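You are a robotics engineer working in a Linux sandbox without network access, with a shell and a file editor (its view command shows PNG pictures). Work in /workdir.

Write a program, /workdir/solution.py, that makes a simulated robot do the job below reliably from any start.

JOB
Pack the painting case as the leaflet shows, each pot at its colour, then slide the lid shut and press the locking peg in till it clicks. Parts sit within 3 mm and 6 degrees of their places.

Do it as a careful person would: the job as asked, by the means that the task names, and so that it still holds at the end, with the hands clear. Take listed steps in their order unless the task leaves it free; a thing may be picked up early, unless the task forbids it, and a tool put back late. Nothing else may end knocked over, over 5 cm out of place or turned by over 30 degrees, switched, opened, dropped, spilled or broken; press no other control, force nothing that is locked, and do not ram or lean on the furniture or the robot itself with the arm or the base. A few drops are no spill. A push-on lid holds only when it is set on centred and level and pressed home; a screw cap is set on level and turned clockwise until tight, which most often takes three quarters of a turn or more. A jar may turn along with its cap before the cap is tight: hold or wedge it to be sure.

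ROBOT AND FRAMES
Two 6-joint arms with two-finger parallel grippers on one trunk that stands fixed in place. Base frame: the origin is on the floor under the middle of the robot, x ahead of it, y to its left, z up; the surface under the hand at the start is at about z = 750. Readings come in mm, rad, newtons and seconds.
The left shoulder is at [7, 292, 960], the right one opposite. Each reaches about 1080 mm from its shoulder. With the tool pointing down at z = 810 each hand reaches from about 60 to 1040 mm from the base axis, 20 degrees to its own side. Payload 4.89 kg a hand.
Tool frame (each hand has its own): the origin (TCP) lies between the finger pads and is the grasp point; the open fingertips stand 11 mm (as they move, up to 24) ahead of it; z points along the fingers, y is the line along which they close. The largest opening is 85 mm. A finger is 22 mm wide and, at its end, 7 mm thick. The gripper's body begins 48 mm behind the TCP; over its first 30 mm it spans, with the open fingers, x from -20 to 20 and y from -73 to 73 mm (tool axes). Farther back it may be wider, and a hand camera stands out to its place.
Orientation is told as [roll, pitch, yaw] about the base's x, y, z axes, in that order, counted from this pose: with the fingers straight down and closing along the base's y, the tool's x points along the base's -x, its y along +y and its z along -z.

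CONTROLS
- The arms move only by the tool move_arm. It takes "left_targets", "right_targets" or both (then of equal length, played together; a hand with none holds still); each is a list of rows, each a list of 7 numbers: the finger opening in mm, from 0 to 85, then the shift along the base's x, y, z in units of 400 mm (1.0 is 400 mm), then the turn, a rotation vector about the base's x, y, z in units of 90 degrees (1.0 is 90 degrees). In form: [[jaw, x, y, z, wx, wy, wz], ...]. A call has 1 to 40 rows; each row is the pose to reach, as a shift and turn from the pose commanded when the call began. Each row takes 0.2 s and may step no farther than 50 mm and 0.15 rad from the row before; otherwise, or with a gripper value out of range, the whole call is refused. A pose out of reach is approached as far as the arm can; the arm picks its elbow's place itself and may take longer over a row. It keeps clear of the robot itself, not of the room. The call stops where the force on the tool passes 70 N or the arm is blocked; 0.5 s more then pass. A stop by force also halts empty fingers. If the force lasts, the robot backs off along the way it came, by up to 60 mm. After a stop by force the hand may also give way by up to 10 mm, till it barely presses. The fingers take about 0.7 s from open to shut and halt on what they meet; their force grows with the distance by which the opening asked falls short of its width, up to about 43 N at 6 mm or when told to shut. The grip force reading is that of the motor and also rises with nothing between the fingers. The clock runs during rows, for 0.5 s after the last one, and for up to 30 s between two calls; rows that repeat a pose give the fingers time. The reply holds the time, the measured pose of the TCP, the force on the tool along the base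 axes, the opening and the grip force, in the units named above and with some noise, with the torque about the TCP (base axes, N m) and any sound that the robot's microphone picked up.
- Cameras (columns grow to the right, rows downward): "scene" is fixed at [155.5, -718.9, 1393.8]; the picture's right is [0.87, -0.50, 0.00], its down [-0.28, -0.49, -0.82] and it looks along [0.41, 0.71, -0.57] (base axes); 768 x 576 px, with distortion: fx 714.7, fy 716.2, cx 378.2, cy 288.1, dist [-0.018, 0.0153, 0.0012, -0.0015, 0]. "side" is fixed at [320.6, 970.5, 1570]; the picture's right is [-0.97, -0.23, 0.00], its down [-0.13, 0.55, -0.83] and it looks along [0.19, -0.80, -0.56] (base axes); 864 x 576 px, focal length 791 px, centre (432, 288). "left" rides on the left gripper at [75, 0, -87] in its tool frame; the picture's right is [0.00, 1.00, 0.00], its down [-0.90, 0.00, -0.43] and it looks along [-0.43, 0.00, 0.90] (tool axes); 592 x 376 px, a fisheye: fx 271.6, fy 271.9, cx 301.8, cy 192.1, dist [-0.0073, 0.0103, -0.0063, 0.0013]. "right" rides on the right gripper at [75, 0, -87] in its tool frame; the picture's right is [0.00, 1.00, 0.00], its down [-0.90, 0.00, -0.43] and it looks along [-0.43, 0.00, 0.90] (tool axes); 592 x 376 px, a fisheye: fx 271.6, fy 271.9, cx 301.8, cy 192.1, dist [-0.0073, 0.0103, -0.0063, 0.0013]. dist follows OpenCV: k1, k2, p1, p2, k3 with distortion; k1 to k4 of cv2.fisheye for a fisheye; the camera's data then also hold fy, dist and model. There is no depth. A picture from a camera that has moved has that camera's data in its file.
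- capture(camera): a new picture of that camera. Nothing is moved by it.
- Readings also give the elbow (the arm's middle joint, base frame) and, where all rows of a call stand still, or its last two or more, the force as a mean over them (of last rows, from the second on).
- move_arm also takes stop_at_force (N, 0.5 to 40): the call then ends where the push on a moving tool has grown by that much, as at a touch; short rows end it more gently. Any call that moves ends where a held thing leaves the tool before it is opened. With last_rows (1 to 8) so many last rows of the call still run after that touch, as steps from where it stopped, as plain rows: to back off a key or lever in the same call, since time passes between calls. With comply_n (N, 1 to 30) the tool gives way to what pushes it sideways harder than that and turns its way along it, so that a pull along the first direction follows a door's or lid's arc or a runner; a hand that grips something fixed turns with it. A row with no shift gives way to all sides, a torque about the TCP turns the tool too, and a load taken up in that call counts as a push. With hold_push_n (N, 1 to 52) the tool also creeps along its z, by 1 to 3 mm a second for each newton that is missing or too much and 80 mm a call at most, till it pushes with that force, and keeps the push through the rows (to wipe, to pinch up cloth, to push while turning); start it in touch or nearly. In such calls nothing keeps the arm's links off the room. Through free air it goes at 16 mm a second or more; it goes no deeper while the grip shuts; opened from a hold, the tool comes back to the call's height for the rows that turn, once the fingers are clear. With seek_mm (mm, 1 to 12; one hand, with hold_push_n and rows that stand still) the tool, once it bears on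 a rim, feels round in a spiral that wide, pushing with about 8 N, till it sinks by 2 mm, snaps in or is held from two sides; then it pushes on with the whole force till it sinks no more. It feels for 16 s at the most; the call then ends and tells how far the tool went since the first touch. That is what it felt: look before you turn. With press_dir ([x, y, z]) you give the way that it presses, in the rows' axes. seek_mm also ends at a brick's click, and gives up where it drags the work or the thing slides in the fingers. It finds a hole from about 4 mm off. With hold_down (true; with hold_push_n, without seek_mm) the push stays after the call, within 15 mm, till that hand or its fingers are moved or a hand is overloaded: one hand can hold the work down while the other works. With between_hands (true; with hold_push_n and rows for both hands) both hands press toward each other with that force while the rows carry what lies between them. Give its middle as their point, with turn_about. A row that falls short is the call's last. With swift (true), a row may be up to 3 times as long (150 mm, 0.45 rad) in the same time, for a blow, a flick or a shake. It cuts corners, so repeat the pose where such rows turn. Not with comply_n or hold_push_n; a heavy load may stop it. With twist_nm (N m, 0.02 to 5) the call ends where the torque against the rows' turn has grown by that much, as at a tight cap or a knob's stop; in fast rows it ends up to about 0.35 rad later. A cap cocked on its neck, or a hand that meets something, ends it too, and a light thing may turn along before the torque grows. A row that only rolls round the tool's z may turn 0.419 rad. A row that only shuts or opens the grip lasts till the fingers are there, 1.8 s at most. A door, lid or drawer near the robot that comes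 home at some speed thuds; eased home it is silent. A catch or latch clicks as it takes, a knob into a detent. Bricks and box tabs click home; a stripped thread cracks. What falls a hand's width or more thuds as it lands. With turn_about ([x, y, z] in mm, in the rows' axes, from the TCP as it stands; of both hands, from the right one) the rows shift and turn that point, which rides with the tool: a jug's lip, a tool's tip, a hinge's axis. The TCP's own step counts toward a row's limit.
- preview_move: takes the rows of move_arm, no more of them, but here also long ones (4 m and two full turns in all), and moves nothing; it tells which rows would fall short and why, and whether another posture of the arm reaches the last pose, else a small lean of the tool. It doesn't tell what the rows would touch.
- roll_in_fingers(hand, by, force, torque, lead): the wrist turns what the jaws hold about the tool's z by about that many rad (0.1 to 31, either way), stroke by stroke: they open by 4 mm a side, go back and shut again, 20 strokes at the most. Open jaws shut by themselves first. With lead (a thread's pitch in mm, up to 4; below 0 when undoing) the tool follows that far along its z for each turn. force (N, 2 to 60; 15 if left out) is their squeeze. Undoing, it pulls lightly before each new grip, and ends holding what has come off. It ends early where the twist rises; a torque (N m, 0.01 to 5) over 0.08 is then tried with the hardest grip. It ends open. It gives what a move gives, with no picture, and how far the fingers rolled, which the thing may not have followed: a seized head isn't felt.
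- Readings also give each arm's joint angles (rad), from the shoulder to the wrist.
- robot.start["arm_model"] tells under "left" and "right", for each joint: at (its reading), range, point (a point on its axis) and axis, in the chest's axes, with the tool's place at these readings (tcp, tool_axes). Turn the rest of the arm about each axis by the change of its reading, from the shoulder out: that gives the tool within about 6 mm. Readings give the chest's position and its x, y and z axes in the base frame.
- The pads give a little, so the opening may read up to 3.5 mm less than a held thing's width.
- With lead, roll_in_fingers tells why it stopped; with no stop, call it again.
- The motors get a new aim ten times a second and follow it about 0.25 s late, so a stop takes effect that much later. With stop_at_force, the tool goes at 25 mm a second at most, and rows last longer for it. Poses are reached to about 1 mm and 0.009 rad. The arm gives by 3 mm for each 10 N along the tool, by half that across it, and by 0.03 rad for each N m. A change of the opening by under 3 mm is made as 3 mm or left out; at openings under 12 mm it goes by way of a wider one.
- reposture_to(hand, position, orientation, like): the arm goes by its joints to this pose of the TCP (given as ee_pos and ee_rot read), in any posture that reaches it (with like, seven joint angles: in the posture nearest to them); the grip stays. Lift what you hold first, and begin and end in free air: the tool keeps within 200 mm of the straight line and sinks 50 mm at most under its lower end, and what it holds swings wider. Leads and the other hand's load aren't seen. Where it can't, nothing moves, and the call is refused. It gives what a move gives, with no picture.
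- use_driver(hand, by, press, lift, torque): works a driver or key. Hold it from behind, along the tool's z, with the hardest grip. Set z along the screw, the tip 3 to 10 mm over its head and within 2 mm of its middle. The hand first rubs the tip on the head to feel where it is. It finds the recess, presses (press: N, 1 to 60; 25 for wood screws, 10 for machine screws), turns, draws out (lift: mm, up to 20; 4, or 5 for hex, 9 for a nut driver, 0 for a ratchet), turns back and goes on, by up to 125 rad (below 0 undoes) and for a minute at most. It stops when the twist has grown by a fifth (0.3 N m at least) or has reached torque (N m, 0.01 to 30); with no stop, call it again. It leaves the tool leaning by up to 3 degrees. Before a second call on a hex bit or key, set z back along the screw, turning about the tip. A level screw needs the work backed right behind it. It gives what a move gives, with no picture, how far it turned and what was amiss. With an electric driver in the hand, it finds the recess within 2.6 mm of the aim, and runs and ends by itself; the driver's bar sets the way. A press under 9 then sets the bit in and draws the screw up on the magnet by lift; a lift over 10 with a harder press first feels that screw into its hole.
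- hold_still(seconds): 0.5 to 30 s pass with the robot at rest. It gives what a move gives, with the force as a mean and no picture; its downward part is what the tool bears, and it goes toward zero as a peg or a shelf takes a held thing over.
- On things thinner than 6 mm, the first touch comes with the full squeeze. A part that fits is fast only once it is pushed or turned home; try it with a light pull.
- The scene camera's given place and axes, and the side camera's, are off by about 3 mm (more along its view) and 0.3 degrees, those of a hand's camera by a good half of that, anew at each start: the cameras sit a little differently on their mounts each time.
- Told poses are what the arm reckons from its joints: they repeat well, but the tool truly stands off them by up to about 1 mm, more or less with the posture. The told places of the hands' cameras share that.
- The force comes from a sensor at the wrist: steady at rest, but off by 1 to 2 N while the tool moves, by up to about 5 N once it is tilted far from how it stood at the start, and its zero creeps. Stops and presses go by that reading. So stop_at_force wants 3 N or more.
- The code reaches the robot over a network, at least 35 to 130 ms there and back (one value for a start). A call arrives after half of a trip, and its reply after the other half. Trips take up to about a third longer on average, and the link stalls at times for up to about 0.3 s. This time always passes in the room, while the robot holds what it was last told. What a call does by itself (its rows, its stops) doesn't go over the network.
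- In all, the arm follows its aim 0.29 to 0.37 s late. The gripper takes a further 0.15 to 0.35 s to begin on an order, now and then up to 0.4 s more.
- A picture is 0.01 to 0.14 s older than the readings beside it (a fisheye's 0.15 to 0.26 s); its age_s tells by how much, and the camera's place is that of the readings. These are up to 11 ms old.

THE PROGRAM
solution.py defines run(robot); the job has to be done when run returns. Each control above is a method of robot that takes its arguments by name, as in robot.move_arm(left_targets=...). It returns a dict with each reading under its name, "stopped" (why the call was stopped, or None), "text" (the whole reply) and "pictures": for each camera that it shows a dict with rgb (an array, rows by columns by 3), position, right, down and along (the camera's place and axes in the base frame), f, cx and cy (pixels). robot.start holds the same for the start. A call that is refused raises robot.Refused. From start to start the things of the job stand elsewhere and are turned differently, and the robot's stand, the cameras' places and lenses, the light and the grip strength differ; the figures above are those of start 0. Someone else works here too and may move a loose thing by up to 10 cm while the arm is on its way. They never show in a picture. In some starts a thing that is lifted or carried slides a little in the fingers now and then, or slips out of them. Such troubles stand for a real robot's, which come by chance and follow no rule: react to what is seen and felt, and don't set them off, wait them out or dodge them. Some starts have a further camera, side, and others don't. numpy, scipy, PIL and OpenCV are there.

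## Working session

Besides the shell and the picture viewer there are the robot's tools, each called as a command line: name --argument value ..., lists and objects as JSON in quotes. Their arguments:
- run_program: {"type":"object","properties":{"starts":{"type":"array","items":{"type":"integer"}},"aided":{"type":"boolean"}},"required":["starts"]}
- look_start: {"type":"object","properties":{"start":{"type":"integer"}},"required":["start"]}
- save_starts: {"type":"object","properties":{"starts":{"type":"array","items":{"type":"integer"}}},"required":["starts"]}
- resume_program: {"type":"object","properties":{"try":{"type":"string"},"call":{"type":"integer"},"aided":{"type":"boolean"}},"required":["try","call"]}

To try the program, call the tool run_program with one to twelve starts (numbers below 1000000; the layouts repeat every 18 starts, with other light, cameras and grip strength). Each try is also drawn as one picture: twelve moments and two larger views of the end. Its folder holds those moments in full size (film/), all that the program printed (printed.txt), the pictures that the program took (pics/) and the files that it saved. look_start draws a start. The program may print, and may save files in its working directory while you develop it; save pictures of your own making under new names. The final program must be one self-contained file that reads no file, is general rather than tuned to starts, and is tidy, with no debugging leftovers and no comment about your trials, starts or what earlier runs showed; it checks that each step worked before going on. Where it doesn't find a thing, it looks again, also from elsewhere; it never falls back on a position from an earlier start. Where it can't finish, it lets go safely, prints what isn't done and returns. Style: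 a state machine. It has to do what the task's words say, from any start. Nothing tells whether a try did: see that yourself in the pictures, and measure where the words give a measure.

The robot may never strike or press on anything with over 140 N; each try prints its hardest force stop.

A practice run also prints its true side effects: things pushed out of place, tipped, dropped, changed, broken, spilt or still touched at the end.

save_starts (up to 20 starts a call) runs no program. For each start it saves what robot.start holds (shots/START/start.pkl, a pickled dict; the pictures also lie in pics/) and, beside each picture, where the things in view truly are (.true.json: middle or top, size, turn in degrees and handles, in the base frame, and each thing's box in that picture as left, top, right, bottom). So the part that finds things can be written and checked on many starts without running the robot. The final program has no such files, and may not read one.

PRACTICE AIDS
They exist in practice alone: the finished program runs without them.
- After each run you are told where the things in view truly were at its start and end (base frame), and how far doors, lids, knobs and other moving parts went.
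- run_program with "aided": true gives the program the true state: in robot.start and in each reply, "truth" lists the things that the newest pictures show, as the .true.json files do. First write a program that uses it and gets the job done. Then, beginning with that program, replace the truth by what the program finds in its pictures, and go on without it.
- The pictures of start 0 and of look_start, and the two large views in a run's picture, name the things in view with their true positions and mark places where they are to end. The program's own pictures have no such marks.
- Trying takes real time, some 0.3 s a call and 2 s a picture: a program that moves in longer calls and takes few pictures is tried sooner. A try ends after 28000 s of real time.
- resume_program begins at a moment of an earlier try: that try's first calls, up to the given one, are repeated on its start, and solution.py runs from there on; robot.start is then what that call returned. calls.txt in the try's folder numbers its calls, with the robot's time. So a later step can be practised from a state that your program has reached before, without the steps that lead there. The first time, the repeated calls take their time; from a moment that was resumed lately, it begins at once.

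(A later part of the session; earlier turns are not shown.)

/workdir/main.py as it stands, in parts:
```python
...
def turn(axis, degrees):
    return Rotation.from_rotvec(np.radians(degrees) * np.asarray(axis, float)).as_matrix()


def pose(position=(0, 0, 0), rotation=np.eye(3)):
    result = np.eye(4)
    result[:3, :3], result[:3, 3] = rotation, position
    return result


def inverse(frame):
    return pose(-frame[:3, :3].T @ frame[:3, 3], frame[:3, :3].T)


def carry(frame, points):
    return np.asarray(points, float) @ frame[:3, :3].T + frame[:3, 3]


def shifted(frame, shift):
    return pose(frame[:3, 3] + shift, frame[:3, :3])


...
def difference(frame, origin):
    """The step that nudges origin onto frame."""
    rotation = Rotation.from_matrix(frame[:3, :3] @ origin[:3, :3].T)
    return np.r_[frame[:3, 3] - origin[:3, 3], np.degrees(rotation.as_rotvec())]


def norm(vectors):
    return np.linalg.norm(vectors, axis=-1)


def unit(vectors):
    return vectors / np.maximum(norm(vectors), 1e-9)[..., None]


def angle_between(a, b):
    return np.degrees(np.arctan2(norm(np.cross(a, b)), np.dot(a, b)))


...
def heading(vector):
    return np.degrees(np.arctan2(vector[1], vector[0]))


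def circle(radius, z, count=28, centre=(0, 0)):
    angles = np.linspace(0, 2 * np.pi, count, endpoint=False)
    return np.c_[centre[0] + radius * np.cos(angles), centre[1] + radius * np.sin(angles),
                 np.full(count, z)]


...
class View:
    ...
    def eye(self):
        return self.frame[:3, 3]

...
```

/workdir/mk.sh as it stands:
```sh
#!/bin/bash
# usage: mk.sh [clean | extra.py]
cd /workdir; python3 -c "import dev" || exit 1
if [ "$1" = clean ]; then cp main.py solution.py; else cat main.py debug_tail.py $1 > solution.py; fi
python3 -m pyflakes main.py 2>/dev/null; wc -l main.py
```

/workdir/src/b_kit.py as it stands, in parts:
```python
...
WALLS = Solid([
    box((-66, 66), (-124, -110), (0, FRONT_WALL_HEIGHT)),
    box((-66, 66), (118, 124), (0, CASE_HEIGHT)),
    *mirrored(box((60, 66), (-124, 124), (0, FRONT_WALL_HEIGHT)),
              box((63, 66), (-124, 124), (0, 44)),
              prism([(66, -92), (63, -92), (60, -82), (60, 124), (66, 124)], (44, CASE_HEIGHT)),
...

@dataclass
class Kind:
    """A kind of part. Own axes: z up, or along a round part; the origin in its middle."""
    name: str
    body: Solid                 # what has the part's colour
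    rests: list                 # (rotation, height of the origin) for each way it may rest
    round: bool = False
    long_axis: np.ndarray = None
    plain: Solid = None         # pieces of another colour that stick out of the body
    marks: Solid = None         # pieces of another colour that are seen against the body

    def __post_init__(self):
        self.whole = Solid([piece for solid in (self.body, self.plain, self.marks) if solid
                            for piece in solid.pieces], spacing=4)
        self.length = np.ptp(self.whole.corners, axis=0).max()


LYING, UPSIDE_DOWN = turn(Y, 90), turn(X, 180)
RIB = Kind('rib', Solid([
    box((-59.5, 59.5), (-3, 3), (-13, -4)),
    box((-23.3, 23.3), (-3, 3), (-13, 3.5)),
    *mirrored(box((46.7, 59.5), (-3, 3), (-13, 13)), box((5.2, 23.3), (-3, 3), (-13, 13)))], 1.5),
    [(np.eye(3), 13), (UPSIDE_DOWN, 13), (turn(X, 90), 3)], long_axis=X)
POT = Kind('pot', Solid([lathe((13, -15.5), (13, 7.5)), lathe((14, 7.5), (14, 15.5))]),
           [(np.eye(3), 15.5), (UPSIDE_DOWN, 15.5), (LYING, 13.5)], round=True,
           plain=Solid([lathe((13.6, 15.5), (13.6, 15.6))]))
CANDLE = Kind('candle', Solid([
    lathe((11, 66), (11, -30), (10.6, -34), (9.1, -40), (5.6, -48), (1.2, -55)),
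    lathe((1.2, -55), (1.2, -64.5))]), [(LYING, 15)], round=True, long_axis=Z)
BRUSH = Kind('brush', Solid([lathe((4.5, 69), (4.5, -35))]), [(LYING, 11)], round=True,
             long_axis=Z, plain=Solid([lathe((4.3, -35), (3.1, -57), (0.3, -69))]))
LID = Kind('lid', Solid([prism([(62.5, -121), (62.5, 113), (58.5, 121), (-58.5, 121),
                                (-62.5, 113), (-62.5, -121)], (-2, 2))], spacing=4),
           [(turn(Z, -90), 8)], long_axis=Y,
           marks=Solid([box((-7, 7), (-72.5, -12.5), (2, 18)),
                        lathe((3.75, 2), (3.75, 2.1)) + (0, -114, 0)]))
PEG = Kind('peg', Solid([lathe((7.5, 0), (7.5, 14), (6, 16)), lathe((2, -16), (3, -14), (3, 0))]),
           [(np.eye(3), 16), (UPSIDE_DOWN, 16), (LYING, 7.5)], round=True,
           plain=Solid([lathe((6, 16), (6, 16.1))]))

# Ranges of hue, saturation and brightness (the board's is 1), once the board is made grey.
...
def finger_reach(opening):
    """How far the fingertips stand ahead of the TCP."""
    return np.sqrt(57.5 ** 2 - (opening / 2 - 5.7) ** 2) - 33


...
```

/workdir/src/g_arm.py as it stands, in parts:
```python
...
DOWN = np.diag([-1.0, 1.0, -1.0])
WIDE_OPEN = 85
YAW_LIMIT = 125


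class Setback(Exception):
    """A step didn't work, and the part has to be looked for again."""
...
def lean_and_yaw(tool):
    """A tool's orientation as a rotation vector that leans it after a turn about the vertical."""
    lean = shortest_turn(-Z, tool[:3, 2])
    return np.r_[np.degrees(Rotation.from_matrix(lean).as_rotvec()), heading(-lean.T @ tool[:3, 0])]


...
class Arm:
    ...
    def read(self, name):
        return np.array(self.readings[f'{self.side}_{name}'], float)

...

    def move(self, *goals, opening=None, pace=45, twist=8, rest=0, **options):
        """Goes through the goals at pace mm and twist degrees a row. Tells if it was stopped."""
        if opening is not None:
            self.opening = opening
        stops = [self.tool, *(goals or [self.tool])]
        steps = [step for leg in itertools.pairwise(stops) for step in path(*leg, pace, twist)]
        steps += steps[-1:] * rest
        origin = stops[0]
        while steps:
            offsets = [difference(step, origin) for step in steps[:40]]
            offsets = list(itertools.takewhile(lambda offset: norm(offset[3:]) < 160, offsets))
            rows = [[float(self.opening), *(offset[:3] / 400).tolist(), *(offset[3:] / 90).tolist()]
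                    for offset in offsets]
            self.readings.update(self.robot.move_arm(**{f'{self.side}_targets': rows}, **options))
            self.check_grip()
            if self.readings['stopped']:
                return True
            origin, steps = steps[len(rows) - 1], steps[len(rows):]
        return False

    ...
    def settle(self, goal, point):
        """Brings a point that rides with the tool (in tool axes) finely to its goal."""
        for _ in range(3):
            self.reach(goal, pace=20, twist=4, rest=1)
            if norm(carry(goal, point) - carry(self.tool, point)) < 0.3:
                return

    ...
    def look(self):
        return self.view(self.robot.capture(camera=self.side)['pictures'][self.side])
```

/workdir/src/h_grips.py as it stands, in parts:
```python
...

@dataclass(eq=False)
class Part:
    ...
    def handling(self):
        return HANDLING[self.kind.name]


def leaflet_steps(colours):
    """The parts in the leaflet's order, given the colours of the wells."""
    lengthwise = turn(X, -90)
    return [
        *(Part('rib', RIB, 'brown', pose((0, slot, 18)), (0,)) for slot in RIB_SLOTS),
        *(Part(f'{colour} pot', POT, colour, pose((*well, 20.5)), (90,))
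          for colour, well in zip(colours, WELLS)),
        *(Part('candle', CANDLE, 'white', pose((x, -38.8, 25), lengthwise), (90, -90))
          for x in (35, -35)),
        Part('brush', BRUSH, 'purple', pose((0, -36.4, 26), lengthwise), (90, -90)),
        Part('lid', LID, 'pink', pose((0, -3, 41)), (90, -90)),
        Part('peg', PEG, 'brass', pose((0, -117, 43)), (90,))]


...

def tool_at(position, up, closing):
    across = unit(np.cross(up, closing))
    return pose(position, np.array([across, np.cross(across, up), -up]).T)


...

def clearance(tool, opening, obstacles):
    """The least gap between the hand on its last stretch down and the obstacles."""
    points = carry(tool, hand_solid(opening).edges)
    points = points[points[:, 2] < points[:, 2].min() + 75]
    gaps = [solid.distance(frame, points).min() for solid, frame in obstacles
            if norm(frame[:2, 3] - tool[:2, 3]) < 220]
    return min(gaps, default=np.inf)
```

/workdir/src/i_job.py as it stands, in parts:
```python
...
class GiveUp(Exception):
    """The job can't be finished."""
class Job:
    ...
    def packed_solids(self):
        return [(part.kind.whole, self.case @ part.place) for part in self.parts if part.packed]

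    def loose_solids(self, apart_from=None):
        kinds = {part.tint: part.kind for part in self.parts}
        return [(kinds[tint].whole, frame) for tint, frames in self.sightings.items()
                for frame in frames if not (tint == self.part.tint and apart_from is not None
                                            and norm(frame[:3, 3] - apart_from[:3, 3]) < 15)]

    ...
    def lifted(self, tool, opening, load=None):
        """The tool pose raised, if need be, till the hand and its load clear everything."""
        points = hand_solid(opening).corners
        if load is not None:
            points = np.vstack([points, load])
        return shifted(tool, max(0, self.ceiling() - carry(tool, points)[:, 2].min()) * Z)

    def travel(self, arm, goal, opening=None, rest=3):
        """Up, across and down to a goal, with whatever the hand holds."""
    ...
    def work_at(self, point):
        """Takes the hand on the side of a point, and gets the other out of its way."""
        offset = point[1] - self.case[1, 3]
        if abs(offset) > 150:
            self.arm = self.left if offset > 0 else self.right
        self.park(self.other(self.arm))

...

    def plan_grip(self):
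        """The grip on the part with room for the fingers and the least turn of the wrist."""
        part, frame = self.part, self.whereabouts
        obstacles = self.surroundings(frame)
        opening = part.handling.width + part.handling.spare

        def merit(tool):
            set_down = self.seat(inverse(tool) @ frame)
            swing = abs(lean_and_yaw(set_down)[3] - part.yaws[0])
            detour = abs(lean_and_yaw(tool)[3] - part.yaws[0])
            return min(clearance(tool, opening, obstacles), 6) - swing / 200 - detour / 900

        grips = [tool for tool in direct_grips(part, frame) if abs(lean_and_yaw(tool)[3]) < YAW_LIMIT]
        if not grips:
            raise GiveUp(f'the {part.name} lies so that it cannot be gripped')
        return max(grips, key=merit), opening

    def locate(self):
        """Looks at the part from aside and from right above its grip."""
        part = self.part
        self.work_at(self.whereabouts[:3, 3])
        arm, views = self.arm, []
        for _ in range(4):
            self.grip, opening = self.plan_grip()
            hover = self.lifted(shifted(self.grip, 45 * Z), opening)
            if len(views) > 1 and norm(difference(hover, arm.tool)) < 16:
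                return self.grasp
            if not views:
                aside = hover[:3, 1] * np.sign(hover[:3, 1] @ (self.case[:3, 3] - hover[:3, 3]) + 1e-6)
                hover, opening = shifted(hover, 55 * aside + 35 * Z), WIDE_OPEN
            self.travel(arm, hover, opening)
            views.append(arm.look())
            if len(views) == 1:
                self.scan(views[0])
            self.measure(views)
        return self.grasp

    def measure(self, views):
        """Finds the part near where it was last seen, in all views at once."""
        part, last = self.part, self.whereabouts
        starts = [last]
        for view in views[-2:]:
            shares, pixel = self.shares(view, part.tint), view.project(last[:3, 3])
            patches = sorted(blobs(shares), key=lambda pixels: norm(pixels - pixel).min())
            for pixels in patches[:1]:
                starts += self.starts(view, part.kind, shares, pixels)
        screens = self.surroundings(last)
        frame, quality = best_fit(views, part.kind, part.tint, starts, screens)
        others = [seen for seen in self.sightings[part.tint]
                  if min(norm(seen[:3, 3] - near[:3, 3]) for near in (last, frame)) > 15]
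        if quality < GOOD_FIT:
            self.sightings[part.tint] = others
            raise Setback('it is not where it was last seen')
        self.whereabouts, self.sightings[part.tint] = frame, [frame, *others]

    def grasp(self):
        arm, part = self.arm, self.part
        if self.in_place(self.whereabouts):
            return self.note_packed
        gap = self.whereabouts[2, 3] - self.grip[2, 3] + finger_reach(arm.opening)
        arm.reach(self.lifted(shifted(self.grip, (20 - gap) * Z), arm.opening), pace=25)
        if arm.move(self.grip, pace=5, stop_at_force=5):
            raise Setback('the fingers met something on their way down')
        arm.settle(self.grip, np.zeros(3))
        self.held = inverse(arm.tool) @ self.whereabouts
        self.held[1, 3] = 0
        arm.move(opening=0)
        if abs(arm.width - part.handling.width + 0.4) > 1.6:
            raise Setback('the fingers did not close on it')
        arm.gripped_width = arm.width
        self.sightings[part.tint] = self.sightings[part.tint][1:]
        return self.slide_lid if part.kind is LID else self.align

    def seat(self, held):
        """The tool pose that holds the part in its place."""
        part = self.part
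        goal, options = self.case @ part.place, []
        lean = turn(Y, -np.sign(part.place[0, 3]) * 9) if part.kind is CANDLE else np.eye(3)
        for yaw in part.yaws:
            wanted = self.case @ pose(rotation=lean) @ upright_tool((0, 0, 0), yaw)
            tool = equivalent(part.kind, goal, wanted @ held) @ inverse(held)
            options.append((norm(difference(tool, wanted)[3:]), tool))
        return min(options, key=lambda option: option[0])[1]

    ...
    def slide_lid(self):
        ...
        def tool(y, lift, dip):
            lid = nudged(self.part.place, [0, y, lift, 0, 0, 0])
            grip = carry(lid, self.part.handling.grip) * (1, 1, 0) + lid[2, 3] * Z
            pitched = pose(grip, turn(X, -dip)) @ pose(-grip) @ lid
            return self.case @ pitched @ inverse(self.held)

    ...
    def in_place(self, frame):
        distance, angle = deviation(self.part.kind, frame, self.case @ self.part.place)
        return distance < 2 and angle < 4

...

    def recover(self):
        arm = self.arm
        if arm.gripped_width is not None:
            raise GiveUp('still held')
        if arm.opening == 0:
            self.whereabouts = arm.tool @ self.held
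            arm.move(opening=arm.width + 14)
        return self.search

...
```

```bash
cd /workdir && python3 - <<'EOF'
def sub(f,a,b,n=1):
    s=open(f).read(); assert s.count(a)>=1,(f,a); open(f,'w').write(s.replace(a,b) if n==0 else s.replace(a,b,n))
sub('src/b_kit.py',"[(np.eye(3), 13), (UPSIDE_DOWN, 13), (turn(X, 90), 3)]","[(np.eye(3), 13), (turn(X, 90), 3)]")
sub('src/g_arm.py',"YAW_LIMIT = 125\n","")
sub('src/g_arm.py','''    def move(self''','''    def can_turn_to(self, tool):
        """Whether the wrist keeps clear of its stop in a tool pose."""
        yaw = lean_and_yaw(tool)[3]
        bearing = heading(tool[:3, 3] - SHOULDER * (1, self.sign, 1))
        return abs(yaw) < 160 and abs(yaw - bearing) < 150

    def move(self''')
sub('src/g_arm.py',"WIDE_OPEN = 85\n","WIDE_OPEN = 85\nSHOULDER = np.array([7, 292, 960])\n")
s=open('src/h_grips.py').read()
i=s.index('@dataclass\nclass Handling'); j=s.index('@dataclass(eq=False)')
s=s[:i]+'''@dataclass
class Handling:
    width: float            # between the fingers
    tip: tuple              # the fingertips in the part's axes (a rod's: above and along it)
    spare: float            # by how much the fingers open wider on their way down
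    depth: float            # from the first possible touch down to the seat
    inspect: tuple          # from its place to where it is seen against a plain ground
    search: list            # shifts in the case's axes to try when it doesn't go in


def spiral(radii):
    return [radius * spoke[:2] for radius in radii for spoke in circle(1, 0, 4)[[1, 3, 0, 2]]]


HANDLING = {
    'rib': Handling(6, (0, 0, -5), 16, 43, (22, 24), [(x, 0) for x in (.6, -.6, 1.2, -1.2)]),
    'pot': Handling(28, (0, 0, 5.6), 14, 8, (0, -75), spiral((0.8, 1.5))),
    'candle': Handling(22, (0, -5, 8), 14, 17, (0, 12), [(1, 0), (-1, 0)]),
    'brush': Handling(9, (0, -3, 8), 14, 10, (0, 12), [(0.8, 0), (-0.8, 0), (1.6, 0), (-1.6, 0)]),
    'lid': Handling(14, (0, -27, 4), 18, 0, (0, 0), []),
    'peg': Handling(15, (0, 0, 3.5), 14, 16, (0, 0), spiral((0.6, 1.2)))}

# Grips on a part that has fallen over: the fingertips along its axis and beside it, the hand's
# lean from that side towards the part's top, the width, and what is to be done with the part.
RESCUES = {('rib', 'lying'): [(0, 3.5, 30, 46.6, 'stand'), (8, -1.5, 0, 46.6, 'move')],
           ('pot', 'lying'): [(9, -3, 30, 28, 'stand'), (6, -5, 0, 28, 'move')],
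           ('pot', 'overturned'): [(0, 3, -60, 26, 'lay'), (-3, 0, -90, 26, 'move')],
           ('peg', 'lying'): [(2, 0.5, 30, 15, 'pack'), (8, -4, 0, 15, 'move')],
           ('peg', 'overturned'): [(9, 3.5, -60, 15, 'lay'), (11, 0, -90, 15, 'move')]}


'''+s[j:]
s=s.replace("pose((0, -117, 43)), (90,))]","pose((0, -117, 43)), (-90,))]")
i=s.index('def tool_at'); j=s.index('def clearance')
s=s[:i]+'''@dataclass
class Grip:
    tool: np.ndarray
    width: float
    purpose: str            # pack, or set down on the board: move, stand or lay
    top: np.ndarray         # what is to point up when the part is set down, in the tool's axes


def grips_at(tip, up, closing, width, purpose, top):
    """The grip with the fingertips at a point, with the hand either way round."""
    for across in (unit(np.cross(up, closing)), -unit(np.cross(up, closing))):
        rotation = np.array([across, np.cross(across, up), -up]).T
        tool = pose(tip + finger_reach(width) * up, rotation)
        yield Grip(tool, width, purpose, top @ rotation)


def direct_grips(part, frame):
    """Grips on a part that lies or stands as it will in the case."""
    kind, width, tip = part.kind, part.handling.width, part.handling.tip
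    centre, axis = frame[:3, 3], frame[:3, 2]
    if kind.long_axis is Z:
        up = unit(Z - axis[2] * axis)
        holds = [(centre + tip[1] * up + (tip[2] + slide) * axis, np.cross(up, axis))
                 for slide in (0, -7, 7)]
    elif kind.round:
        up, holds = axis, [(carry(frame, tip), closing) for closing in circle(1, 0, 36)[:18]]
    else:
        up, holds = axis, [(carry(frame, tip), np.cross(axis, frame[:3, :3] @ kind.long_axis))]
    for spot, closing in holds:
        yield from grips_at(spot, up, closing, width, 'pack', up)


def rescue_grips(part, frame):
    """Grips on a part that has fallen over. The camera is low now and high after the turn."""
    axis = frame[:3, 2]
    if axis[2] < -0.8:
        posture, sides = 'overturned', unit(np.cross(circle(1, 0, 18), axis))
    elif part.kind.round:
        posture, sides = 'lying', [unit(Z - axis[2] * axis)]
    else:
        posture, sides = 'lying', [frame[:3, 1] * np.sign(frame[2, 1])]
    for along, beside, lean, width, purpose in RESCUES.get((part.kind.name, posture), []):
        for side in sides:
            up = np.cos(np.radians(lean)) * side + np.sin(np.radians(lean)) * axis
            tip = frame[:3, 3] + along * axis + beside * side
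            top = {'move': up, 'lay': side}.get(purpose, axis)
            for grip in grips_at(tip, up, np.cross(axis, side), width, purpose, top):
                if grip.top[0] > -0.1:
                    yield grip


def all_grips(part, frame):
    fallen = part.kind.long_axis is not Z and frame[2, 2] < 0.8
    grips = (rescue_grips if fallen else direct_grips)(part, frame)
    return [grip for grip in grips if angle_between(grip.tool[:3, 2], -Z) < 42]


'''+s[j:]
open('src/h_grips.py','w').write(s)

s=open('src/i_job.py').read()
i=s.index('    def plan_grip'); j=s.index('    def measure')
s=s[:i]+'''    def plan_grip(self):
        """The grip on the part with room for the fingers and the least turn of the wrist."""
        part, frame = self.part, self.whereabouts
        obstacles = [(WALLS, self.case), *self.packed_solids(), *self.loose_solids(frame)]

        def merit(grip):
            room = min(clearance(grip.tool, grip.width + part.handling.spare, obstacles), 5)
            cost = abs(lean_and_yaw(grip.tool)[3] - part.yaws[0]) / 900
            if grip.purpose == 'pack':
                cost += abs(lean_and_yaw(self.seat(inverse(grip.tool) @ frame))[3]
                            - part.yaws[0]) / 200
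            return room - cost - 3.5 * (grip.purpose == 'move')

        grips = [grip for grip in all_grips(part, frame) if self.arm.can_turn_to(grip.tool)]
        if not grips:
            self.sightings[part.tint] = self.sightings[part.tint][1:]
            raise Setback('it lies so that it cannot be gripped')
        return max(grips, key=merit)

    def locate(self):
        """Looks at the part from aside and from right above its grip."""
        self.work_at(self.whereabouts[:3, 3])
        arm, views = self.arm, []
        for _ in range(5):
            self.grip = self.plan_grip()
            opening = self.grip.width + self.part.handling.spare
            hover = self.lifted(self.grip.tool @ pose((0, 0, -45)), opening)
            if len(views) > 1 and norm(difference(hover, arm.tool)) < 16:
                return self.grasp
            if not views:
                inward = np.sign(hover[:3, 1] @ (self.case[:3, 3] - hover[:3, 3]) + 1e-6)
                hover, opening = shifted(hover, 55 * inward * hover[:3, 1] + 35 * Z), WIDE_OPEN
            self.travel(arm, hover, opening)
            views.append(arm.look())
            self.measure(views)
        raise Setback('it was not seen well')

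'''+s[j:]
i=s.index('    def grasp'); j=s.index('    def seat')
s=s[:i]+'''    def grasp(self):
        arm, part, grip = self.arm, self.part, self.grip
        if self.in_place(self.whereabouts):
            return self.note_packed
        above = (inverse(grip.tool) @ self.whereabouts)[2, 3] - 2
        if arm.move(grip.tool @ pose((0, 0, -45)), pace=20) or arm.move(grip.tool, pace=5, stop_at_force=5):
            if norm(arm.tool[:3, 3] - grip.tool[:3, 3]) > 2.5:
                raise Setback('the fingers met something on their way down')
        else:
            arm.settle(grip.tool, np.zeros(3))
        self.held = inverse(arm.tool) @ self.whereabouts
        self.held[1, 3] = 0
        arm.move(opening=0)
        if abs(arm.width - grip.width + 0.4) > 1.6:
            raise Setback('the fingers did not close on it')
        arm.gripped_width = arm.width
        self.sightings[part.tint] = self.sightings[part.tint][1:]
        if grip.purpose != 'pack':
            return self.set_down
        return self.slide_lid if part.kind is LID else self.align

'''.replace("        above = (inverse(grip.tool) @ self.whereabouts)[2, 3] - 2\n","")+s[j:]
s=s.replace("carry(lid, self.part.handling.grip)","carry(lid, self.part.handling.tip)")
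s=s.replace('''    def recover(self):''','''    def set_down(self):
        raise GiveUp('set down')

    def recover(self):''')
open('src/i_job.py','w').write(s)
EOF
./mk.sh
```

```text
1402 main.py
```

run_program --starts '[0,1,2]' --aided true

```text
start 0: the program ran to its end; ended at 126 s after 77 calls; force stops 0; side effects: case pot blue is still touched; picture: runs/008_start0/film.png
truly, at the start (base frame, mm): notched rib middle [680.0, 125.0, 772.0], turned -90.0 degrees; notched rib middle [680.0, 175.0, 772.0], turned -90.0 degrees; blank candle middle [497.0, 179.0, 778.0], turned 0.0 degrees; blank candle middle [549.0, 179.0, 778.0], turned 0.0 degrees; kit brush middle [736.0, -314.0, 777.0], turned -180.0 degrees; red paint pot middle [556.0, -358.0, 774.0], turned 57.0 degrees; green paint pot middle [607.0, -299.0, 774.0], turned 102.0 degrees; blue paint pot middle [657.0, -366.0, 774.0], turned 55.0 degrees; yellow paint pot middle [568.0, -241.0, 774.0], turned -89.0 degrees; sliding lid middle [520.0, -83.0, 777.0], turned -90.0 degrees; locking peg middle [485.0, -259.0, 775.0], turned 177.0 degrees; painting case middle [665.0, -69.0, 783.0], turned -90.0 degrees; case kit board middle [620.0, -65.0, 764.0], turned -90.0 degrees; case leaflet middle [945.0, -114.0, 883.0], turned -99.0 degrees
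truly, at the end (base frame, mm): notched rib middle [664.0, -136.0, 777.0], turned -90.0 degrees; notched rib middle [665.0, -71.0, 777.0], turned -90.0 degrees; blank candle middle [497.0, 179.0, 778.0], turned 0.0 degrees; blank candle middle [549.0, 179.0, 778.0], turned 0.0 degrees; kit brush middle [736.0, -314.0, 777.0], turned -180.0 degrees; red paint pot middle [556.0, -358.0, 774.0], turned 57.0 degrees; green paint pot middle [607.0, -299.0, 774.0], turned 102.0 degrees; blue paint pot middle [641.0, -48.0, 832.0], turned 55.0 degrees; yellow paint pot middle [568.0, -241.0, 774.0], turned -89.0 degrees; sliding lid middle [520.0, -83.0, 777.0], turned -90.0 degrees; locking peg middle [485.0, -259.0, 775.0], turned 177.0 degrees; painting case middle [665.0, -69.0, 783.0], turned -90.0 degrees; case kit board middle [620.0, -65.0, 764.0], turned -90.0 degrees; case leaflet middle [945.0, -114.0, 883.0], turned -99.0 degrees; tea towel middle [871.0, 550.0, 753.0], its own corners [[985.0, 717.0, 751.0], [981.0, 716.0, 753.0], [982.0, 709.0, 754.0], [982.0, 704.0, 756.0]], 26% lying open
Traceback (most recent call last):
  File "solution.py", line 1471, in run
    job.run()
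    ~~~~~~~^^
  File "solution.py", line 980, in run
    state = state()
  File "solution.py", line 1460, in w
    _log('>', name, job.part.name if job.part else '', o); return f()
                                                                  ~^^
  File "solution.py", line 1295, in align
    view = self.inspect()
  File "solution.py", line 1285, in inspect
    frame, quality = fits[slid]
                     ~~~~^^^^^^
TypeError: list indices must be integers or slices, not numpy.bool

calls 77 cpu 5

start 1: the program ran to its end; ended at 129 s after 84 calls; force stops 0; side effects: none; picture: runs/008_start1/film.png
truly, at the start (base frame, mm): notched rib middle [580.0, 175.0, 772.0], turned -90.0 degrees; notched rib middle [580.0, 225.0, 772.0], turned -90.0 degrees; blank candle middle [397.0, 229.0, 778.0], turned 0.0 degrees; blank candle middle [449.0, 229.0, 778.0], turned 0.0 degrees; kit brush middle [636.0, -264.0, 777.0], turned -180.0 degrees; red paint pot middle [458.0, -283.0, 774.0], turned -175.0 degrees; green paint pot middle [545.0, -199.0, 774.0], turned 111.0 degrees; blue paint pot middle [550.0, -296.0, 774.0], turned -38.0 degrees; yellow paint pot middle [432.0, -180.0, 774.0], turned -107.0 degrees; sliding lid middle [389.0, 23.0, 777.0], turned -84.0 degrees; locking peg middle [365.0, -206.0, 775.0], turned 57.0 degrees; painting case middle [565.0, -19.0, 783.0], turned -90.0 degrees; case kit board middle [520.0, -15.0, 764.0], turned -90.0 degrees; case leaflet middle [811.0, -94.0, 883.0], turned -88.0 degrees
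truly, at the end (base frame, mm): notched rib middle [566.0, -87.0, 777.0], turned -90.0 degrees; notched rib middle [564.0, -20.0, 798.0], turned -90.0 degrees; blank candle middle [397.0, 229.0, 778.0], turned 0.0 degrees; blank candle middle [449.0, 229.0, 778.0], turned 0.0 degrees; kit brush middle [636.0, -264.0, 777.0], turned -180.0 degrees; red paint pot middle [458.0, -283.0, 774.0], turned -175.0 degrees; green paint pot middle [545.0, -199.0, 774.0], turned 111.0 degrees; blue paint pot middle [550.0, -296.0, 774.0], turned -38.0 degrees; yellow paint pot middle [432.0, -180.0, 774.0], turned -107.0 degrees; sliding lid middle [389.0, 23.0, 777.0], turned -84.0 degrees; locking peg middle [365.0, -206.0, 775.0], turned 57.0 degrees; painting case middle [566.0, -19.0, 783.0], turned -90.0 degrees; case kit board middle [520.0, -15.0, 764.0], turned -90.0 degrees; tea towel middle [771.0, 600.0, 753.0], its own corners [[885.0, 767.0, 751.0], [881.0, 765.0, 753.0], [882.0, 759.0, 754.0], [882.0, 754.0, 756.0]], 26% lying open; case leaflet middle [811.0, -94.0, 883.0], turned -88.0 degrees
80 rib: it did not go into its place
80 Stopping: still held
84 Not in place: rib, blue pot, red pot, yellow pot, green pot, candle, candle, brush, lid, peg
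calls 84 cpu 4

start 2: the program ran to its end; ended at 98 s after 65 calls; force stops 0; side effects: none; picture: runs/008_start2/film.png
truly, at the start (base frame, mm): notched rib middle [580.0, 125.0, 772.0], turned -90.0 degrees; notched rib middle [580.0, 175.0, 772.0], turned -90.0 degrees; blank candle middle [397.0, 179.0, 778.0], turned 0.0 degrees; blank candle middle [449.0, 179.0, 778.0], turned 0.0 degrees; kit brush middle [636.0, -314.0, 777.0], turned -180.0 degrees; red paint pot middle [546.0, -410.0, 774.0], turned 34.0 degrees; green paint pot middle [597.0, -257.0, 774.0], turned 46.0 degrees; blue paint pot middle [585.0, -334.0, 774.0], turned -12.0 degrees; yellow paint pot middle [533.0, -291.0, 774.0], turned 77.0 degrees; sliding lid middle [420.0, -83.0, 777.0], turned -90.0 degrees; locking peg middle [454.0, -316.0, 775.0], turned 39.0 degrees; painting case middle [565.0, -69.0, 783.0], turned -90.0 degrees; case kit board middle [520.0, -65.0, 764.0], turned -90.0 degrees; case leaflet middle [849.0, -52.0, 883.0], turned -80.0 degrees; lantern hood middle [820.0, 150.0, 1435.0], turned -90.0 degrees
truly, at the end (base frame, mm): notched rib middle [565.0, -133.0, 798.0], turned -94.0 degrees; notched rib middle [580.0, 175.0, 772.0], turned -90.0 degrees; blank candle middle [397.0, 179.0, 778.0], turned 0.0 degrees; blank candle middle [449.0, 179.0, 778.0], turned 0.0 degrees; kit brush middle [636.0, -314.0, 777.0], turned -180.0 degrees; red paint pot middle [546.0, -410.0, 774.0], turned 34.0 degrees; green paint pot middle [597.0, -257.0, 774.0], turned 46.0 degrees; blue paint pot middle [585.0, -334.0, 774.0], turned -12.0 degrees; yellow paint pot middle [533.0, -291.0, 774.0], turned 77.0 degrees; sliding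 lid middle [420.0, -83.0, 777.0], turned -90.0 degrees; locking peg middle [454.0, -316.0, 775.0], turned 39.0 degrees; painting case middle [566.0, -69.0, 783.0], turned -90.0 degrees; case kit board middle [520.0, -65.0, 764.0], turned -90.0 degrees; tea towel middle [771.0, 550.0, 753.0], its own corners [[885.0, 717.0, 751.0], [881.0, 715.0, 753.0], [882.0, 709.0, 754.0], [882.0, 704.0, 756.0]], 26% lying open
61 rib: it did not go into its place
61 Stopping: still held
65 Not in place: rib, rib, blue pot, red pot, yellow pot, green pot, candle, candle, brush, lid, peg
calls 65 cpu 3
```

```bash
cd /workdir && sed -n '/> choose/,$p' runs/008_start2/log.txt | cut -c1-190; echo; sed -n '/> choose/,$p' runs/008_start1/log.txt | grep -v '#' | cut -c1-190;  sed -n '/> choose/,$p' runs/008_start0/log.txt | grep -v '#' | cut -c1-190 | head -50
```

```text
> choose rib 
> search rib truth [ 14.79 243.26  13.48] -90.0 0
> locate rib 
  #23 45.9 l8 p[ 16.19 140.26 117.58] r[-2.01 -1.26 -0.46] F[0.2, -0.2, -0.1] T[0.02, 0.02, -0.01] w85.2   
  #24 capture left
    best brown 1 3 0.81 [ 15.16 194.12  11.01] z[-0.02 -0.    1.  ] x[ 1.   -0.    0.02]
  #25 48.1 l6 p[ 14.19 193.56  80.68] r[ 0.11 -0.92 -0.52] F[0.3, -0.5, 0.1] T[0.07, 0.02, 0.01] w21.6   
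  #26 capture left
    best brown 2 5 0.79 [ 14.87 193.86  11.89] z[-0.01 -0.01  1.  ] x[-1.    0.   -0.01]
> grasp rib 
  #27 49.7 l1 p[ 14.59 192.86  76.28] r[ 0.57 -0.69  0.11] F[-0.1, -0.2, 0.4] T[0.04, -0.02, 0.01] w21.6   
  #28 52.2 l9 p[ 15.59 193.66  31.68] r[ 0.29 -0.29  0.  ] F[0.1, -0.3, 0.6] T[0.03, 0.0, 0.0] w21.6 {'stop_at_force': 5}  
  #29 53.3 l2 p[ 14.59 193.56  31.58] r[ 0.8  -0.06 -0.52] F[0.1, 0.0, 0.1] T[0.01, 0.02, 0.0] w21.6   
  #30 54.3 l2 p[ 15.39 193.56  31.78] r[ 0.29 -0.29  0.  ] F[0.3, 0.0, 0.2] T[-0.01, 0.03, 0.01] w21.6   
  #31 55.4 l2 p[ 15.39 193.66  30.58] r[ 0.4  -0.29  0.  ] F[-0.2, -0.1, 0.1] T[0.02, -0.04, 0.01] w21.6   
  #32 56.9 l1 p[ 14.69 194.46  30.58] r[ 0.52 -0.8   0.  ] F[0.4, -0.1, -0.1] T[0.0, 0.05, -0.01] w6.0   
> align rib truth [ 14.79 194.26  13.48] -90.0 0
  #33 58.6 l5 p[ 14.49 194.36  88.58] r[ 0.52 -0.69  0.  ] F[0.3, 0.0, -1.0] T[0.01, 0.05, -0.02] w6.0   
  #34 62.1 l14 p[ 21.99 -43.94  88.08] r[-0.23  0.    0.11] F[0.1, 0.2, -0.1] T[-0.04, 0.01, 0.0] w6.0   
  #35 capture left
    fit brown 0.88 [-0.48 -0.34  0.03] [0.01 0.03 0.02]
    fit brown 0.88 [-1.24 -0.23  4.84] [ 0.    4.74 -0.06]
    case 1.0 [ 0.09 -0.04  0.13 -0.  ]
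> insert rib 
  #36 63.6 l3 p[  0.5  -67.7   82.55] r[-0.23  0.    0.11] F[0.6, 0.3, 0.4] T[-0.05, 0.08, 0.0] w6.0   
  #37 64.7 l2 p[ -0.5  -67.9   82.35] r[ 0.29  0.23 -0.4 ] F[0.2, 0.4, -0.1] T[-0.05, 0.02, 0.01] w6.0   
  #38 65.8 l2 p[ -0.3  -68.    83.45] r[-0.23  0.    0.11] F[0.6, -0.1, -0.3] T[0.01, 0.08, 0.0] w6.0   
  #39 66.8 l2 p[ -0.5  -67.    82.15] r[-0.23  0.    0.11] F[0.3, 0.0, -0.2] T[0.0, 0.03, 0.0] w6.0   
  #40 69.0 l16 p[ -0.5  -67.1   66.65] r[-0.17  0.17  0.  ] F[-0.1, -0.1, 0.6] T[-0.03, 0.09, -0.01] w6.0 {'stop_at_force': 4} stopped in row 7 (left hand): the force on th 
  #41 69.8 l1 p[ -0.7  -67.1   69.85] r[-0.23  0.    0.11] F[0.2, 0.0, -0.5] T[0.0, 0.03, 0.0] w6.0   
  #42 70.9 l2 p[  0.4  -67.9   69.65] r[-0.23  0.11  0.11] F[-0.8, 0.0, -0.4] T[-0.02, 0.04, -0.01] w6.0   
  #43 72.0 l2 p[  0.5  -68.    69.65] r[ 0.52 -0.23  0.11] F[0.1, 0.2, -0.4] T[-0.04, 0.01, -0.01] w6.0   
  #44 73.1 l2 p[  0.2  -66.8   69.85] r[-0.4   0.17  0.11] F[0.0, -0.1, -0.6] T[0.0, -0.01, -0.01] w6.0   
  #45 74.3 l12 p[ -0.1  -67.    66.35] r[-0.4   0.29  0.11] F[-0.2, -0.2, 0.3] T[-0.01, 0.03, -0.01] w6.0 {'stop_at_force': 4} stopped in row 3 (left hand): the force on th 
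  #46 75.2 l1 p[  0.6  -66.8   69.45] r[-0.4   0.17  0.11] F[0.1, -0.2, -0.7] T[0.01, 0.02, 0.0] w6.0   
  #47 76.3 l2 p[ -1.4  -67.8   69.25] r[-0.4   0.17  0.11] F[0.4, 0.0, -0.3] T[0.0, 0.06, 0.0] w6.0   
  #48 77.4 l2 p[ -0.3  -67.1   69.35] r[ 0.29 -0.11  0.11] F[0.2, 0.1, -0.5] T[-0.03, 0.02, 0.0] w6.0   
  #49 78.5 l2 p[ -1.3  -68.6   69.25] r[ 0.29 -0.11  0.11] F[0.1, 0.2, -0.1] T[-0.03, 0.01, 0.0] w6.0   
  #50 80.0 l12 p[ -1.3  -67.9   62.45] r[-0.29  0.06 -0.4 ] F[0.6, -0.1, -0.7] T[0.02, 0.08, 0.0] w6.0 {'stop_at_force': 4} stopped in row 5 (left hand): the force on th 
  #51 80.9 l1 p[ -1.   -67.9   65.85] r[-0.4   0.11 -0.4 ] F[0.0, 0.3, -0.6] T[-0.04, 0.0, -0.01] w6.0   
  #52 82.0 l2 p[  0.4  -67.7   65.65] r[ 0.23 -0.11  0.  ] F[-0.7, -0.7, -1.1] T[-0.08, 0.0, -0.05] w6.0   
  #53 83.1 l2 p[  0.7  -67.5   66.05] r[-0.52  0.17  0.4 ] F[-3.3, -0.5, 0.3] T[-0.08, -0.03, -0.05] w6.0   
  #54 84.2 l2 p[  0.6  -67.8   65.45] r[0.17 0.   0.  ] F[-4.9, 1.0, 1.1] T[0.0, -0.05, 0.05] w6.0   
  #55 85.5 l11 p[  0.4  -67.5   62.25] r[ 0.11  0.   -0.11] F[-0.6, -0.2, 0.6] T[0.05, 0.04, 0.01] w6.0 {'stop_at_force': 4} stopped in row 3 (left hand): the force on th 
  #56 86.3 l1 p[  1.   -67.6   64.65] r[ 0.11  0.23 -0.11] F[-2.4, -0.8, -2.0] T[0.02, 0.16, -0.03] w6.0   
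  #57 87.4 l2 p[ -1.4  -67.5   66.05] r[-0.17 -0.4   0.4 ] F[0.5, 0.1, -0.5] T[-0.01, 0.06, -0.01] w6.0   
  #58 88.5 l2 p[ -1.5  -67.4   64.75] r[-0.4   0.11 -0.11] F[0.4, -0.2, -0.5] T[0.01, 0.05, -0.01] w6.0   
  #59 89.6 l2 p[ -1.4  -67.5   65.75] r[ 0.11  0.23 -0.11] F[0.2, 0.1, -0.5] T[-0.01, 0.03, 0.0] w6.0   
  #60 91.4 l11 p[ -1.6  -67.4   56.05] r[ 0.29 -0.11 -0.11] F[0.5, 0.0, 0.8] T[-0.02, 0.06, 0.03] w6.0 {'stop_at_force': 4} stopped in row 6 (left hand): the force on th 
  #61 92.2 l1 p[ -1.2  -68.6   58.95] r[ 0.29 -0.17 -0.11] F[0.1, 0.1, -0.5] T[0.04, 0.02, 0.02] w6.0   
!! rib: it did not go into its place
> recover rib truth [ -0.3  -68.7   42.35] -90.0 21
!! Stopping: still held
> finish rib 
  #62 93.5 l1 p[ -1.2  -68.5   59.05] r[ 0.29 -0.17 -0.11] F[-0.1, -0.3, -0.3] T[0.05, -0.02, 0.0] w14.0   
  #63 94.4 l1 p[ -1.3  -68.4   80.15] r[ 0.29 -0.17 -0.11] F[0.1, -0.2, -0.5] T[0.04, 0.01, -0.01] w14.0   
  #64 97.5 l12 p[-60.4  370.3  220.05] r[0.   0.11 0.4 ] F[0.0, -0.9, -0.5] T[0.11, -0.03, 0.0] w84.8   
  #65 98.4 r1 p[ -59.2  -371.7   220.95] r[-0.11  0.    0.11] F[-0.2, -0.9, 0.3] T[0.12, -0.04, 0.01] w85.2   
!! Not in place: rib, rib, blue pot, red pot, yellow pot, green pot, candle, candle, brush, lid, peg

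> choose rib 
> search rib truth [ 15.05 243.89  13.09] -90.0 0
> locate rib 
    best brown 1 3 0.82 [ 16.07 194.81   9.36] z[-0.03 -0.01  1.  ] x[ 1.   -0.01  0.03]
    best brown 2 5 0.77 [ 15.2  193.92  13.05] z[ 0.01 -0.01  1.  ] x[-1.   -0.    0.01]
> grasp rib 
> align rib truth [ 15.05 193.89  13.09] -90.0 0
    fit brown 0.83 [-1.18 -0.36 -0.02] [-0.03 -0.02  0.05]
    fit brown 0.8 [-1.91 -0.36  3.54] [-0.2   5.9   0.05]
    case 1.0 [-0.1  -0.01  0.12  0.05]
> insert rib 
> release rib truth [  0.15 -68.1   17.97] -90.0 0
> check rib truth [  0.15 -68.1   17.97] -90.0 0
    case 0.99 [-0.01 -0.08  0.15 -0.01]
    fit brown 0.8 [ 0.12 -0.08 -0.07] [-0.09  0.09  0.18]
> note_packed rib truth [  0.16 -68.02  17.83] -90.0 0
> choose rib 
> search rib truth [  0.16 -68.02  17.83] -90.0 0
> locate rib 
    best brown 1 3 0.78 [ 16.38 245.01   9.39] z[-0.02 -0.    1.  ] x[ 1.   -0.01  0.02]
    best brown 2 5 0.76 [ 15.47 244.05  12.64] z[ 0.01 -0.01  1.  ] x[ 1.    0.   -0.01]
> grasp rib 
> align rib truth [ 15.16 243.98  12.83] -90.0 0
    fit brown 0.83 [-0.03 -0.29 -0.01] [ 0.03 -0.01 -0.26]
    fit brown 0.74 [ 0.33 -0.32  4.16] [ 0.06  4.72 -0.23]
    case 1.0 [ 0.14  0.12 -0.17  0.02]
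> insert rib 
!! rib: it did not go into its place
> recover rib truth [-0.98 -2.14 42.  ] -90.0 22
!! Stopping: still held
> finish rib 
!! Not in place: rib, blue pot, red pot, yellow pot, green pot, candle, candle, brush, lid, peg
> choose rib 
> search rib truth [ 14.89 243.6   12.73] -90.0 0
> locate rib 
    best brown 1 3 0.83 [ 15.5  194.62  10.53] z[-0.01 -0.    1.  ] x[-1.    0.   -0.01]
    best brown 2 5 0.82 [ 15.15 194.27  11.89] z[-0.   -0.01  1.  ] x[-1.  0. -0.]
> grasp rib 
> align rib truth [ 14.89 194.6   12.73] -90.0 0
    fit brown 0.83 [ 0.09  0.27 -0.02] [ 0.09 -0.01 -0.26]
    fit brown 0.83 [-0.51  0.21  3.42] [ 0.41  5.64 -0.2 ]
    case 1.0 [-0.16  0.07 -0.23  0.01]
> insert rib 
> release rib truth [  0.05 -67.47  17.96] -90.0 0
> check rib truth [ -0.95 -67.47  17.96] -90.0 0
    case 1.0 [ 0.11 -0.06  0.02  0.04]
    fit brown 0.82 [0.47 0.08 0.03] [-0.09 -0.06  0.13]
> note_packed rib truth [ -1.06 -67.41  17.95] -90.0 0
> choose rib 
> search rib truth [ -1.06 -67.41  17.95] -90.0 0
> locate rib 
    best brown 1 3 0.8 [ 15.98 244.52  10.28] z[-0.01  0.    1.  ] x[ 1.   -0.01  0.01]
    best brown 2 5 0.8 [ 15.7  244.13  11.57] z[ 0.   -0.01  1.  ] x[ 1.  0. -0.]
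> grasp rib 
> align rib truth [ 14.94 243.59  12.95] -90.0 0
    fit brown 0.78 [ 0.15  0.28 -0.01] [0.12 0.01 0.02]
    fit brown 0.83 [ 0.39  0.27 -1.4 ] [ 0.66 -0.3  -0.02]
    case 1.0 [-0.09 -0.02  0.35 -0.04]
> insert rib 
> release rib truth [ 0.03 -2.4  17.6 ] -90.0 1
> check rib truth [ 0.03 -2.4  17.6 ] -90.0 0
    case 1.0 [-0.04  0.14 -0.2  -0.  ]
    fit brown 0.77 [ 0.23 -0.11 -0.  ] [ 0.01  0.03 -0.34]
> note_packed rib truth [ 0.07 -2.53 17.79] -90.0 0
> choose rib 
> search blue pot truth [  -7.93 -297.53   14.79] 55.0 0
> locate blue pot 
    best blue 1 4 0.89 [  -9.84 -295.07   11.92] z[0.01 0.01 1.  ] x[ 1.   -0.08 -0.01]
    best blue 2 7 0.82 [  -8.95 -296.17   14.21] z[0.01 0.02 1.  ] x[ 1.   -0.05 -0.01]
> grasp blue pot 
> align blue pot truth [  -8.93 -297.53   15.79] 55.0 0
    fit blue 0.66 [-0.06  0.81  0.04] [ 0.   -0.01  0.01]
    fit blue 0.77 [-1.28  0.87  1.7 ] [ 0.17  0.69 -0.11]
Traceback (most recent call last):
  File "solution.py", line 1471, in run
    job.run()
    ~~~~~~~^^
  File "solution.py", line 980, in run
    state = state()
  File "solution.py", line 1460, in w
    _log('>', name, job.part.name if job.part else '', o); return f()
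                                                                  ~^^
```

```bash
cd /workdir && cat > t10.py <<'EOF'
import pickle,sys,numpy as np
np.set_printoptions(precision=3,suppress=True,linewidth=170)
s,c=pickle.load(open(f'runs/{sys.argv[1]}/rec.pkl','rb'))
for i in range(int(sys.argv[2])-1,int(sys.argv[3])):
    n,k,r=c[i]
    if n!='move_arm': continue
    sd='left' if 'left_targets' in k else 'right'
    row=np.array(k[sd+'_targets'][-1]); print(i+1,row[1:4]*400,row[4:]*90,np.array(r[sd+'_ee_pos']),np.array(r[sd+'_joint angles']))
EOF
python3 t10.py 008_start2 27 49; grep -n "def rib" -A32 aided2.py | head -80
```

```text
27 [ 0.645 -0.305 -4.348] [0.405 0.582 0.378] [579.8 124.6 834.8] [0.297 0.466 0.    1.841 2.318 1.583 0.297]
28 [  0.507   0.799 -44.945] [-0.057  0.355 -0.257] [580.8 125.4 790.2] [0.291 0.545 0.    1.864 2.412 1.578 0.293]
29 [-0.493 -0.001 -0.345] [ 0.229 -0.047 -0.141] [579.8 125.3 790.1] [0.295 0.546 0.    1.861 2.405 1.585 0.288]
30 [ 0.507  0.099 -0.245] [-0.288 -0.274  0.373] [580.6 125.3 790.3] [0.291 0.545 0.    1.864 2.412 1.578 0.293]
31 [-0.293  0.099 -0.445] [ 0.229 -0.047 -0.141] [580.6 125.4 789.1] [0.291 0.546 0.    1.864 2.414 1.578 0.293]
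32 [0. 0. 0.] [-0.  0.  0.] [579.9 126.2 789.1] [0.293 0.545 0.    1.871 2.426 1.583 0.293]
33 [ 0.     0.    58.026] [-0.  0. -0.] [579.7 126.1 847.1] [0.293 0.445 0.    1.836 2.29  1.583 0.293]
34 [   7.715 -238.362   -0.882] [-0.628  0.729  0.036] [ 587.2 -112.2  846.6] [0.609 0.75  0.    1.304 2.056 1.567 0.611]
36 [-22.235 -23.727  -5.247] [ 0.126  0.013 -0.055] [ 565.8 -136.   841.2] [0.653 0.761 0.    1.3   2.063 1.567 0.654]
37 [-0.835  0.073  0.153] [ 0.126  0.013 -0.055] [ 564.8 -136.2  841. ] [0.654 0.764 0.    1.292 2.051 1.573 0.648]
38 [0.165 0.273 0.353] [-0.39  -0.215  0.461] [ 565.  -136.3  842.1] [0.653 0.759 0.    1.3   2.061 1.567 0.654]
39 [-0.035  0.373 -0.747] [ 0.126  0.013 -0.055] [ 564.8 -135.3  840.8] [0.653 0.759 0.    1.304 2.065 1.567 0.654]
40 [  0.165  -0.627 -47.947] [ 0.126  0.013 -0.055] [ 564.8 -135.4  825.3] [0.653 0.778 0.    1.314 2.093 1.567 0.653]
41 [0. 0. 3.] [ 0. -0. -0.] [ 564.6 -135.4  828.5] [0.653 0.775 0.    1.312 2.089 1.567 0.654]
42 [ 0.965 -0.528 -0.2  ] [ 0.126  0.013 -0.055] [ 565.7 -136.2  828.3] [0.653 0.777 0.    1.307 2.086 1.567 0.654]
43 [-0.135  0.272  0.   ] [ 0.126 -0.102 -0.055] [ 565.8 -136.3  828.3] [0.656 0.778 0.    1.302 2.08  1.58  0.658]
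44 [-0.235  0.372  0.   ] [-0.619  0.241 -0.056] [ 565.5 -135.1  828.5] [0.651 0.775 0.    1.312 2.089 1.564 0.651]
45 [  0.065  -0.828 -35.647] [ 0.298 -0.159 -0.055] [ 565.2 -135.3  825. ] [0.651 0.778 0.    1.314 2.093 1.562 0.651]
46 [0. 0. 3.] [ 0. -0. -0.] [ 565.9 -135.1  828.1] [0.649 0.775 0.    1.312 2.089 1.564 0.651]
47 [-1.535 -0.826 -0.1  ] [ 0.298 -0.159 -0.055] [ 563.9 -136.1  827.9] [0.653 0.773 0.    1.316 2.091 1.564 0.654]
48 [0.465 0.174 0.1  ] [ 0.298 -0.159 -0.055] [ 565.  -135.4  828. ] [0.654 0.777 0.    1.309 2.084 1.576 0.656]
49 [-0.635 -0.526 -0.   ] [-0.39   0.127 -0.055] [ 564.  -136.9  827.9] [0.658 0.778 0.    1.307 2.084 1.576 0.658]
```

```bash
cd /workdir && cat > solution.py <<'EOF'
import numpy as np
def run(robot):
    np.set_printoptions(precision=3,suppress=True,linewidth=170)
    out=[]
    def mv(d,tag,n=1,w=(0,0,0),jaw=20):
        rows=[[jaw,*(np.array(d)*(i+1)/n/400),*(np.array(w)*(i+1)/n/90)] for i in range(n)]
        r=robot.move_arm(left_targets=rows); mv.c=mv.c+d
        out.append(f"{tag} {mv.c} {np.array(r['left_ee_pos'])-mv.c} {np.degrees(r['left_ee_rot']).round(2)} {np.array(r['left_joint angles'])}")
    mv.c=np.array(robot.start['left_ee_pos'])
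    mv(np.array([565,-100,900])-mv.c,'go',12)
    for i in range(5): mv([0,0,0],'zero')
    for i in range(3): mv([0,0,0],'jaw',jaw=[40,0,20][i])
    for i in range(14): mv([0.2,0,0],'x+')
    for i in range(14): mv([-0.2,0,0],'x-')
    for i in range(10): mv([0,0,-3],'z-')
    open('log.txt','w').write('\n'.join(out))
EOF
```

```text
(no output)
```

run_program --starts '[2]'

```text
start 2: the program ran to its end; ended at 46 s after 47 calls; force stops 0; side effects: none; picture: runs/009_start2/film.png
truly, at the start (base frame, mm): notched rib middle [580.0, 125.0, 772.0], turned -90.0 degrees; notched rib middle [580.0, 175.0, 772.0], turned -90.0 degrees; blank candle middle [397.0, 179.0, 778.0], turned 0.0 degrees; blank candle middle [449.0, 179.0, 778.0], turned 0.0 degrees; kit brush middle [636.0, -314.0, 777.0], turned -180.0 degrees; red paint pot middle [546.0, -410.0, 774.0], turned 34.0 degrees; green paint pot middle [597.0, -257.0, 774.0], turned 46.0 degrees; blue paint pot middle [585.0, -334.0, 774.0], turned -12.0 degrees; yellow paint pot middle [533.0, -291.0, 774.0], turned 77.0 degrees; sliding lid middle [420.0, -83.0, 777.0], turned -90.0 degrees; locking peg middle [454.0, -316.0, 775.0], turned 39.0 degrees; painting case middle [565.0, -69.0, 783.0], turned -90.0 degrees; case kit board middle [520.0, -65.0, 764.0], turned -90.0 degrees; case leaflet middle [849.0, -52.0, 883.0], turned -80.0 degrees; lantern hood middle [820.0, 150.0, 1435.0], turned -90.0 degrees
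truly, at the end (base frame, mm): notched rib middle [580.0, 125.0, 772.0], turned -90.0 degrees; notched rib middle [580.0, 175.0, 772.0], turned -90.0 degrees; blank candle middle [397.0, 179.0, 778.0], turned 0.0 degrees; blank candle middle [449.0, 179.0, 778.0], turned 0.0 degrees; kit brush middle [636.0, -314.0, 777.0], turned -180.0 degrees; red paint pot middle [546.0, -410.0, 774.0], turned 34.0 degrees; green paint pot middle [597.0, -257.0, 774.0], turned 46.0 degrees; blue paint pot middle [585.0, -334.0, 774.0], turned -12.0 degrees; yellow paint pot middle [533.0, -291.0, 774.0], turned 77.0 degrees; sliding lid middle [420.0, -83.0, 777.0], turned -90.0 degrees; locking peg middle [454.0, -316.0, 775.0], turned 39.0 degrees; painting case middle [565.0, -69.0, 783.0], turned -90.0 degrees; case kit board middle [520.0, -65.0, 764.0], turned -90.0 degrees; case leaflet middle [849.0, -52.0, 883.0], turned -80.0 degrees
```

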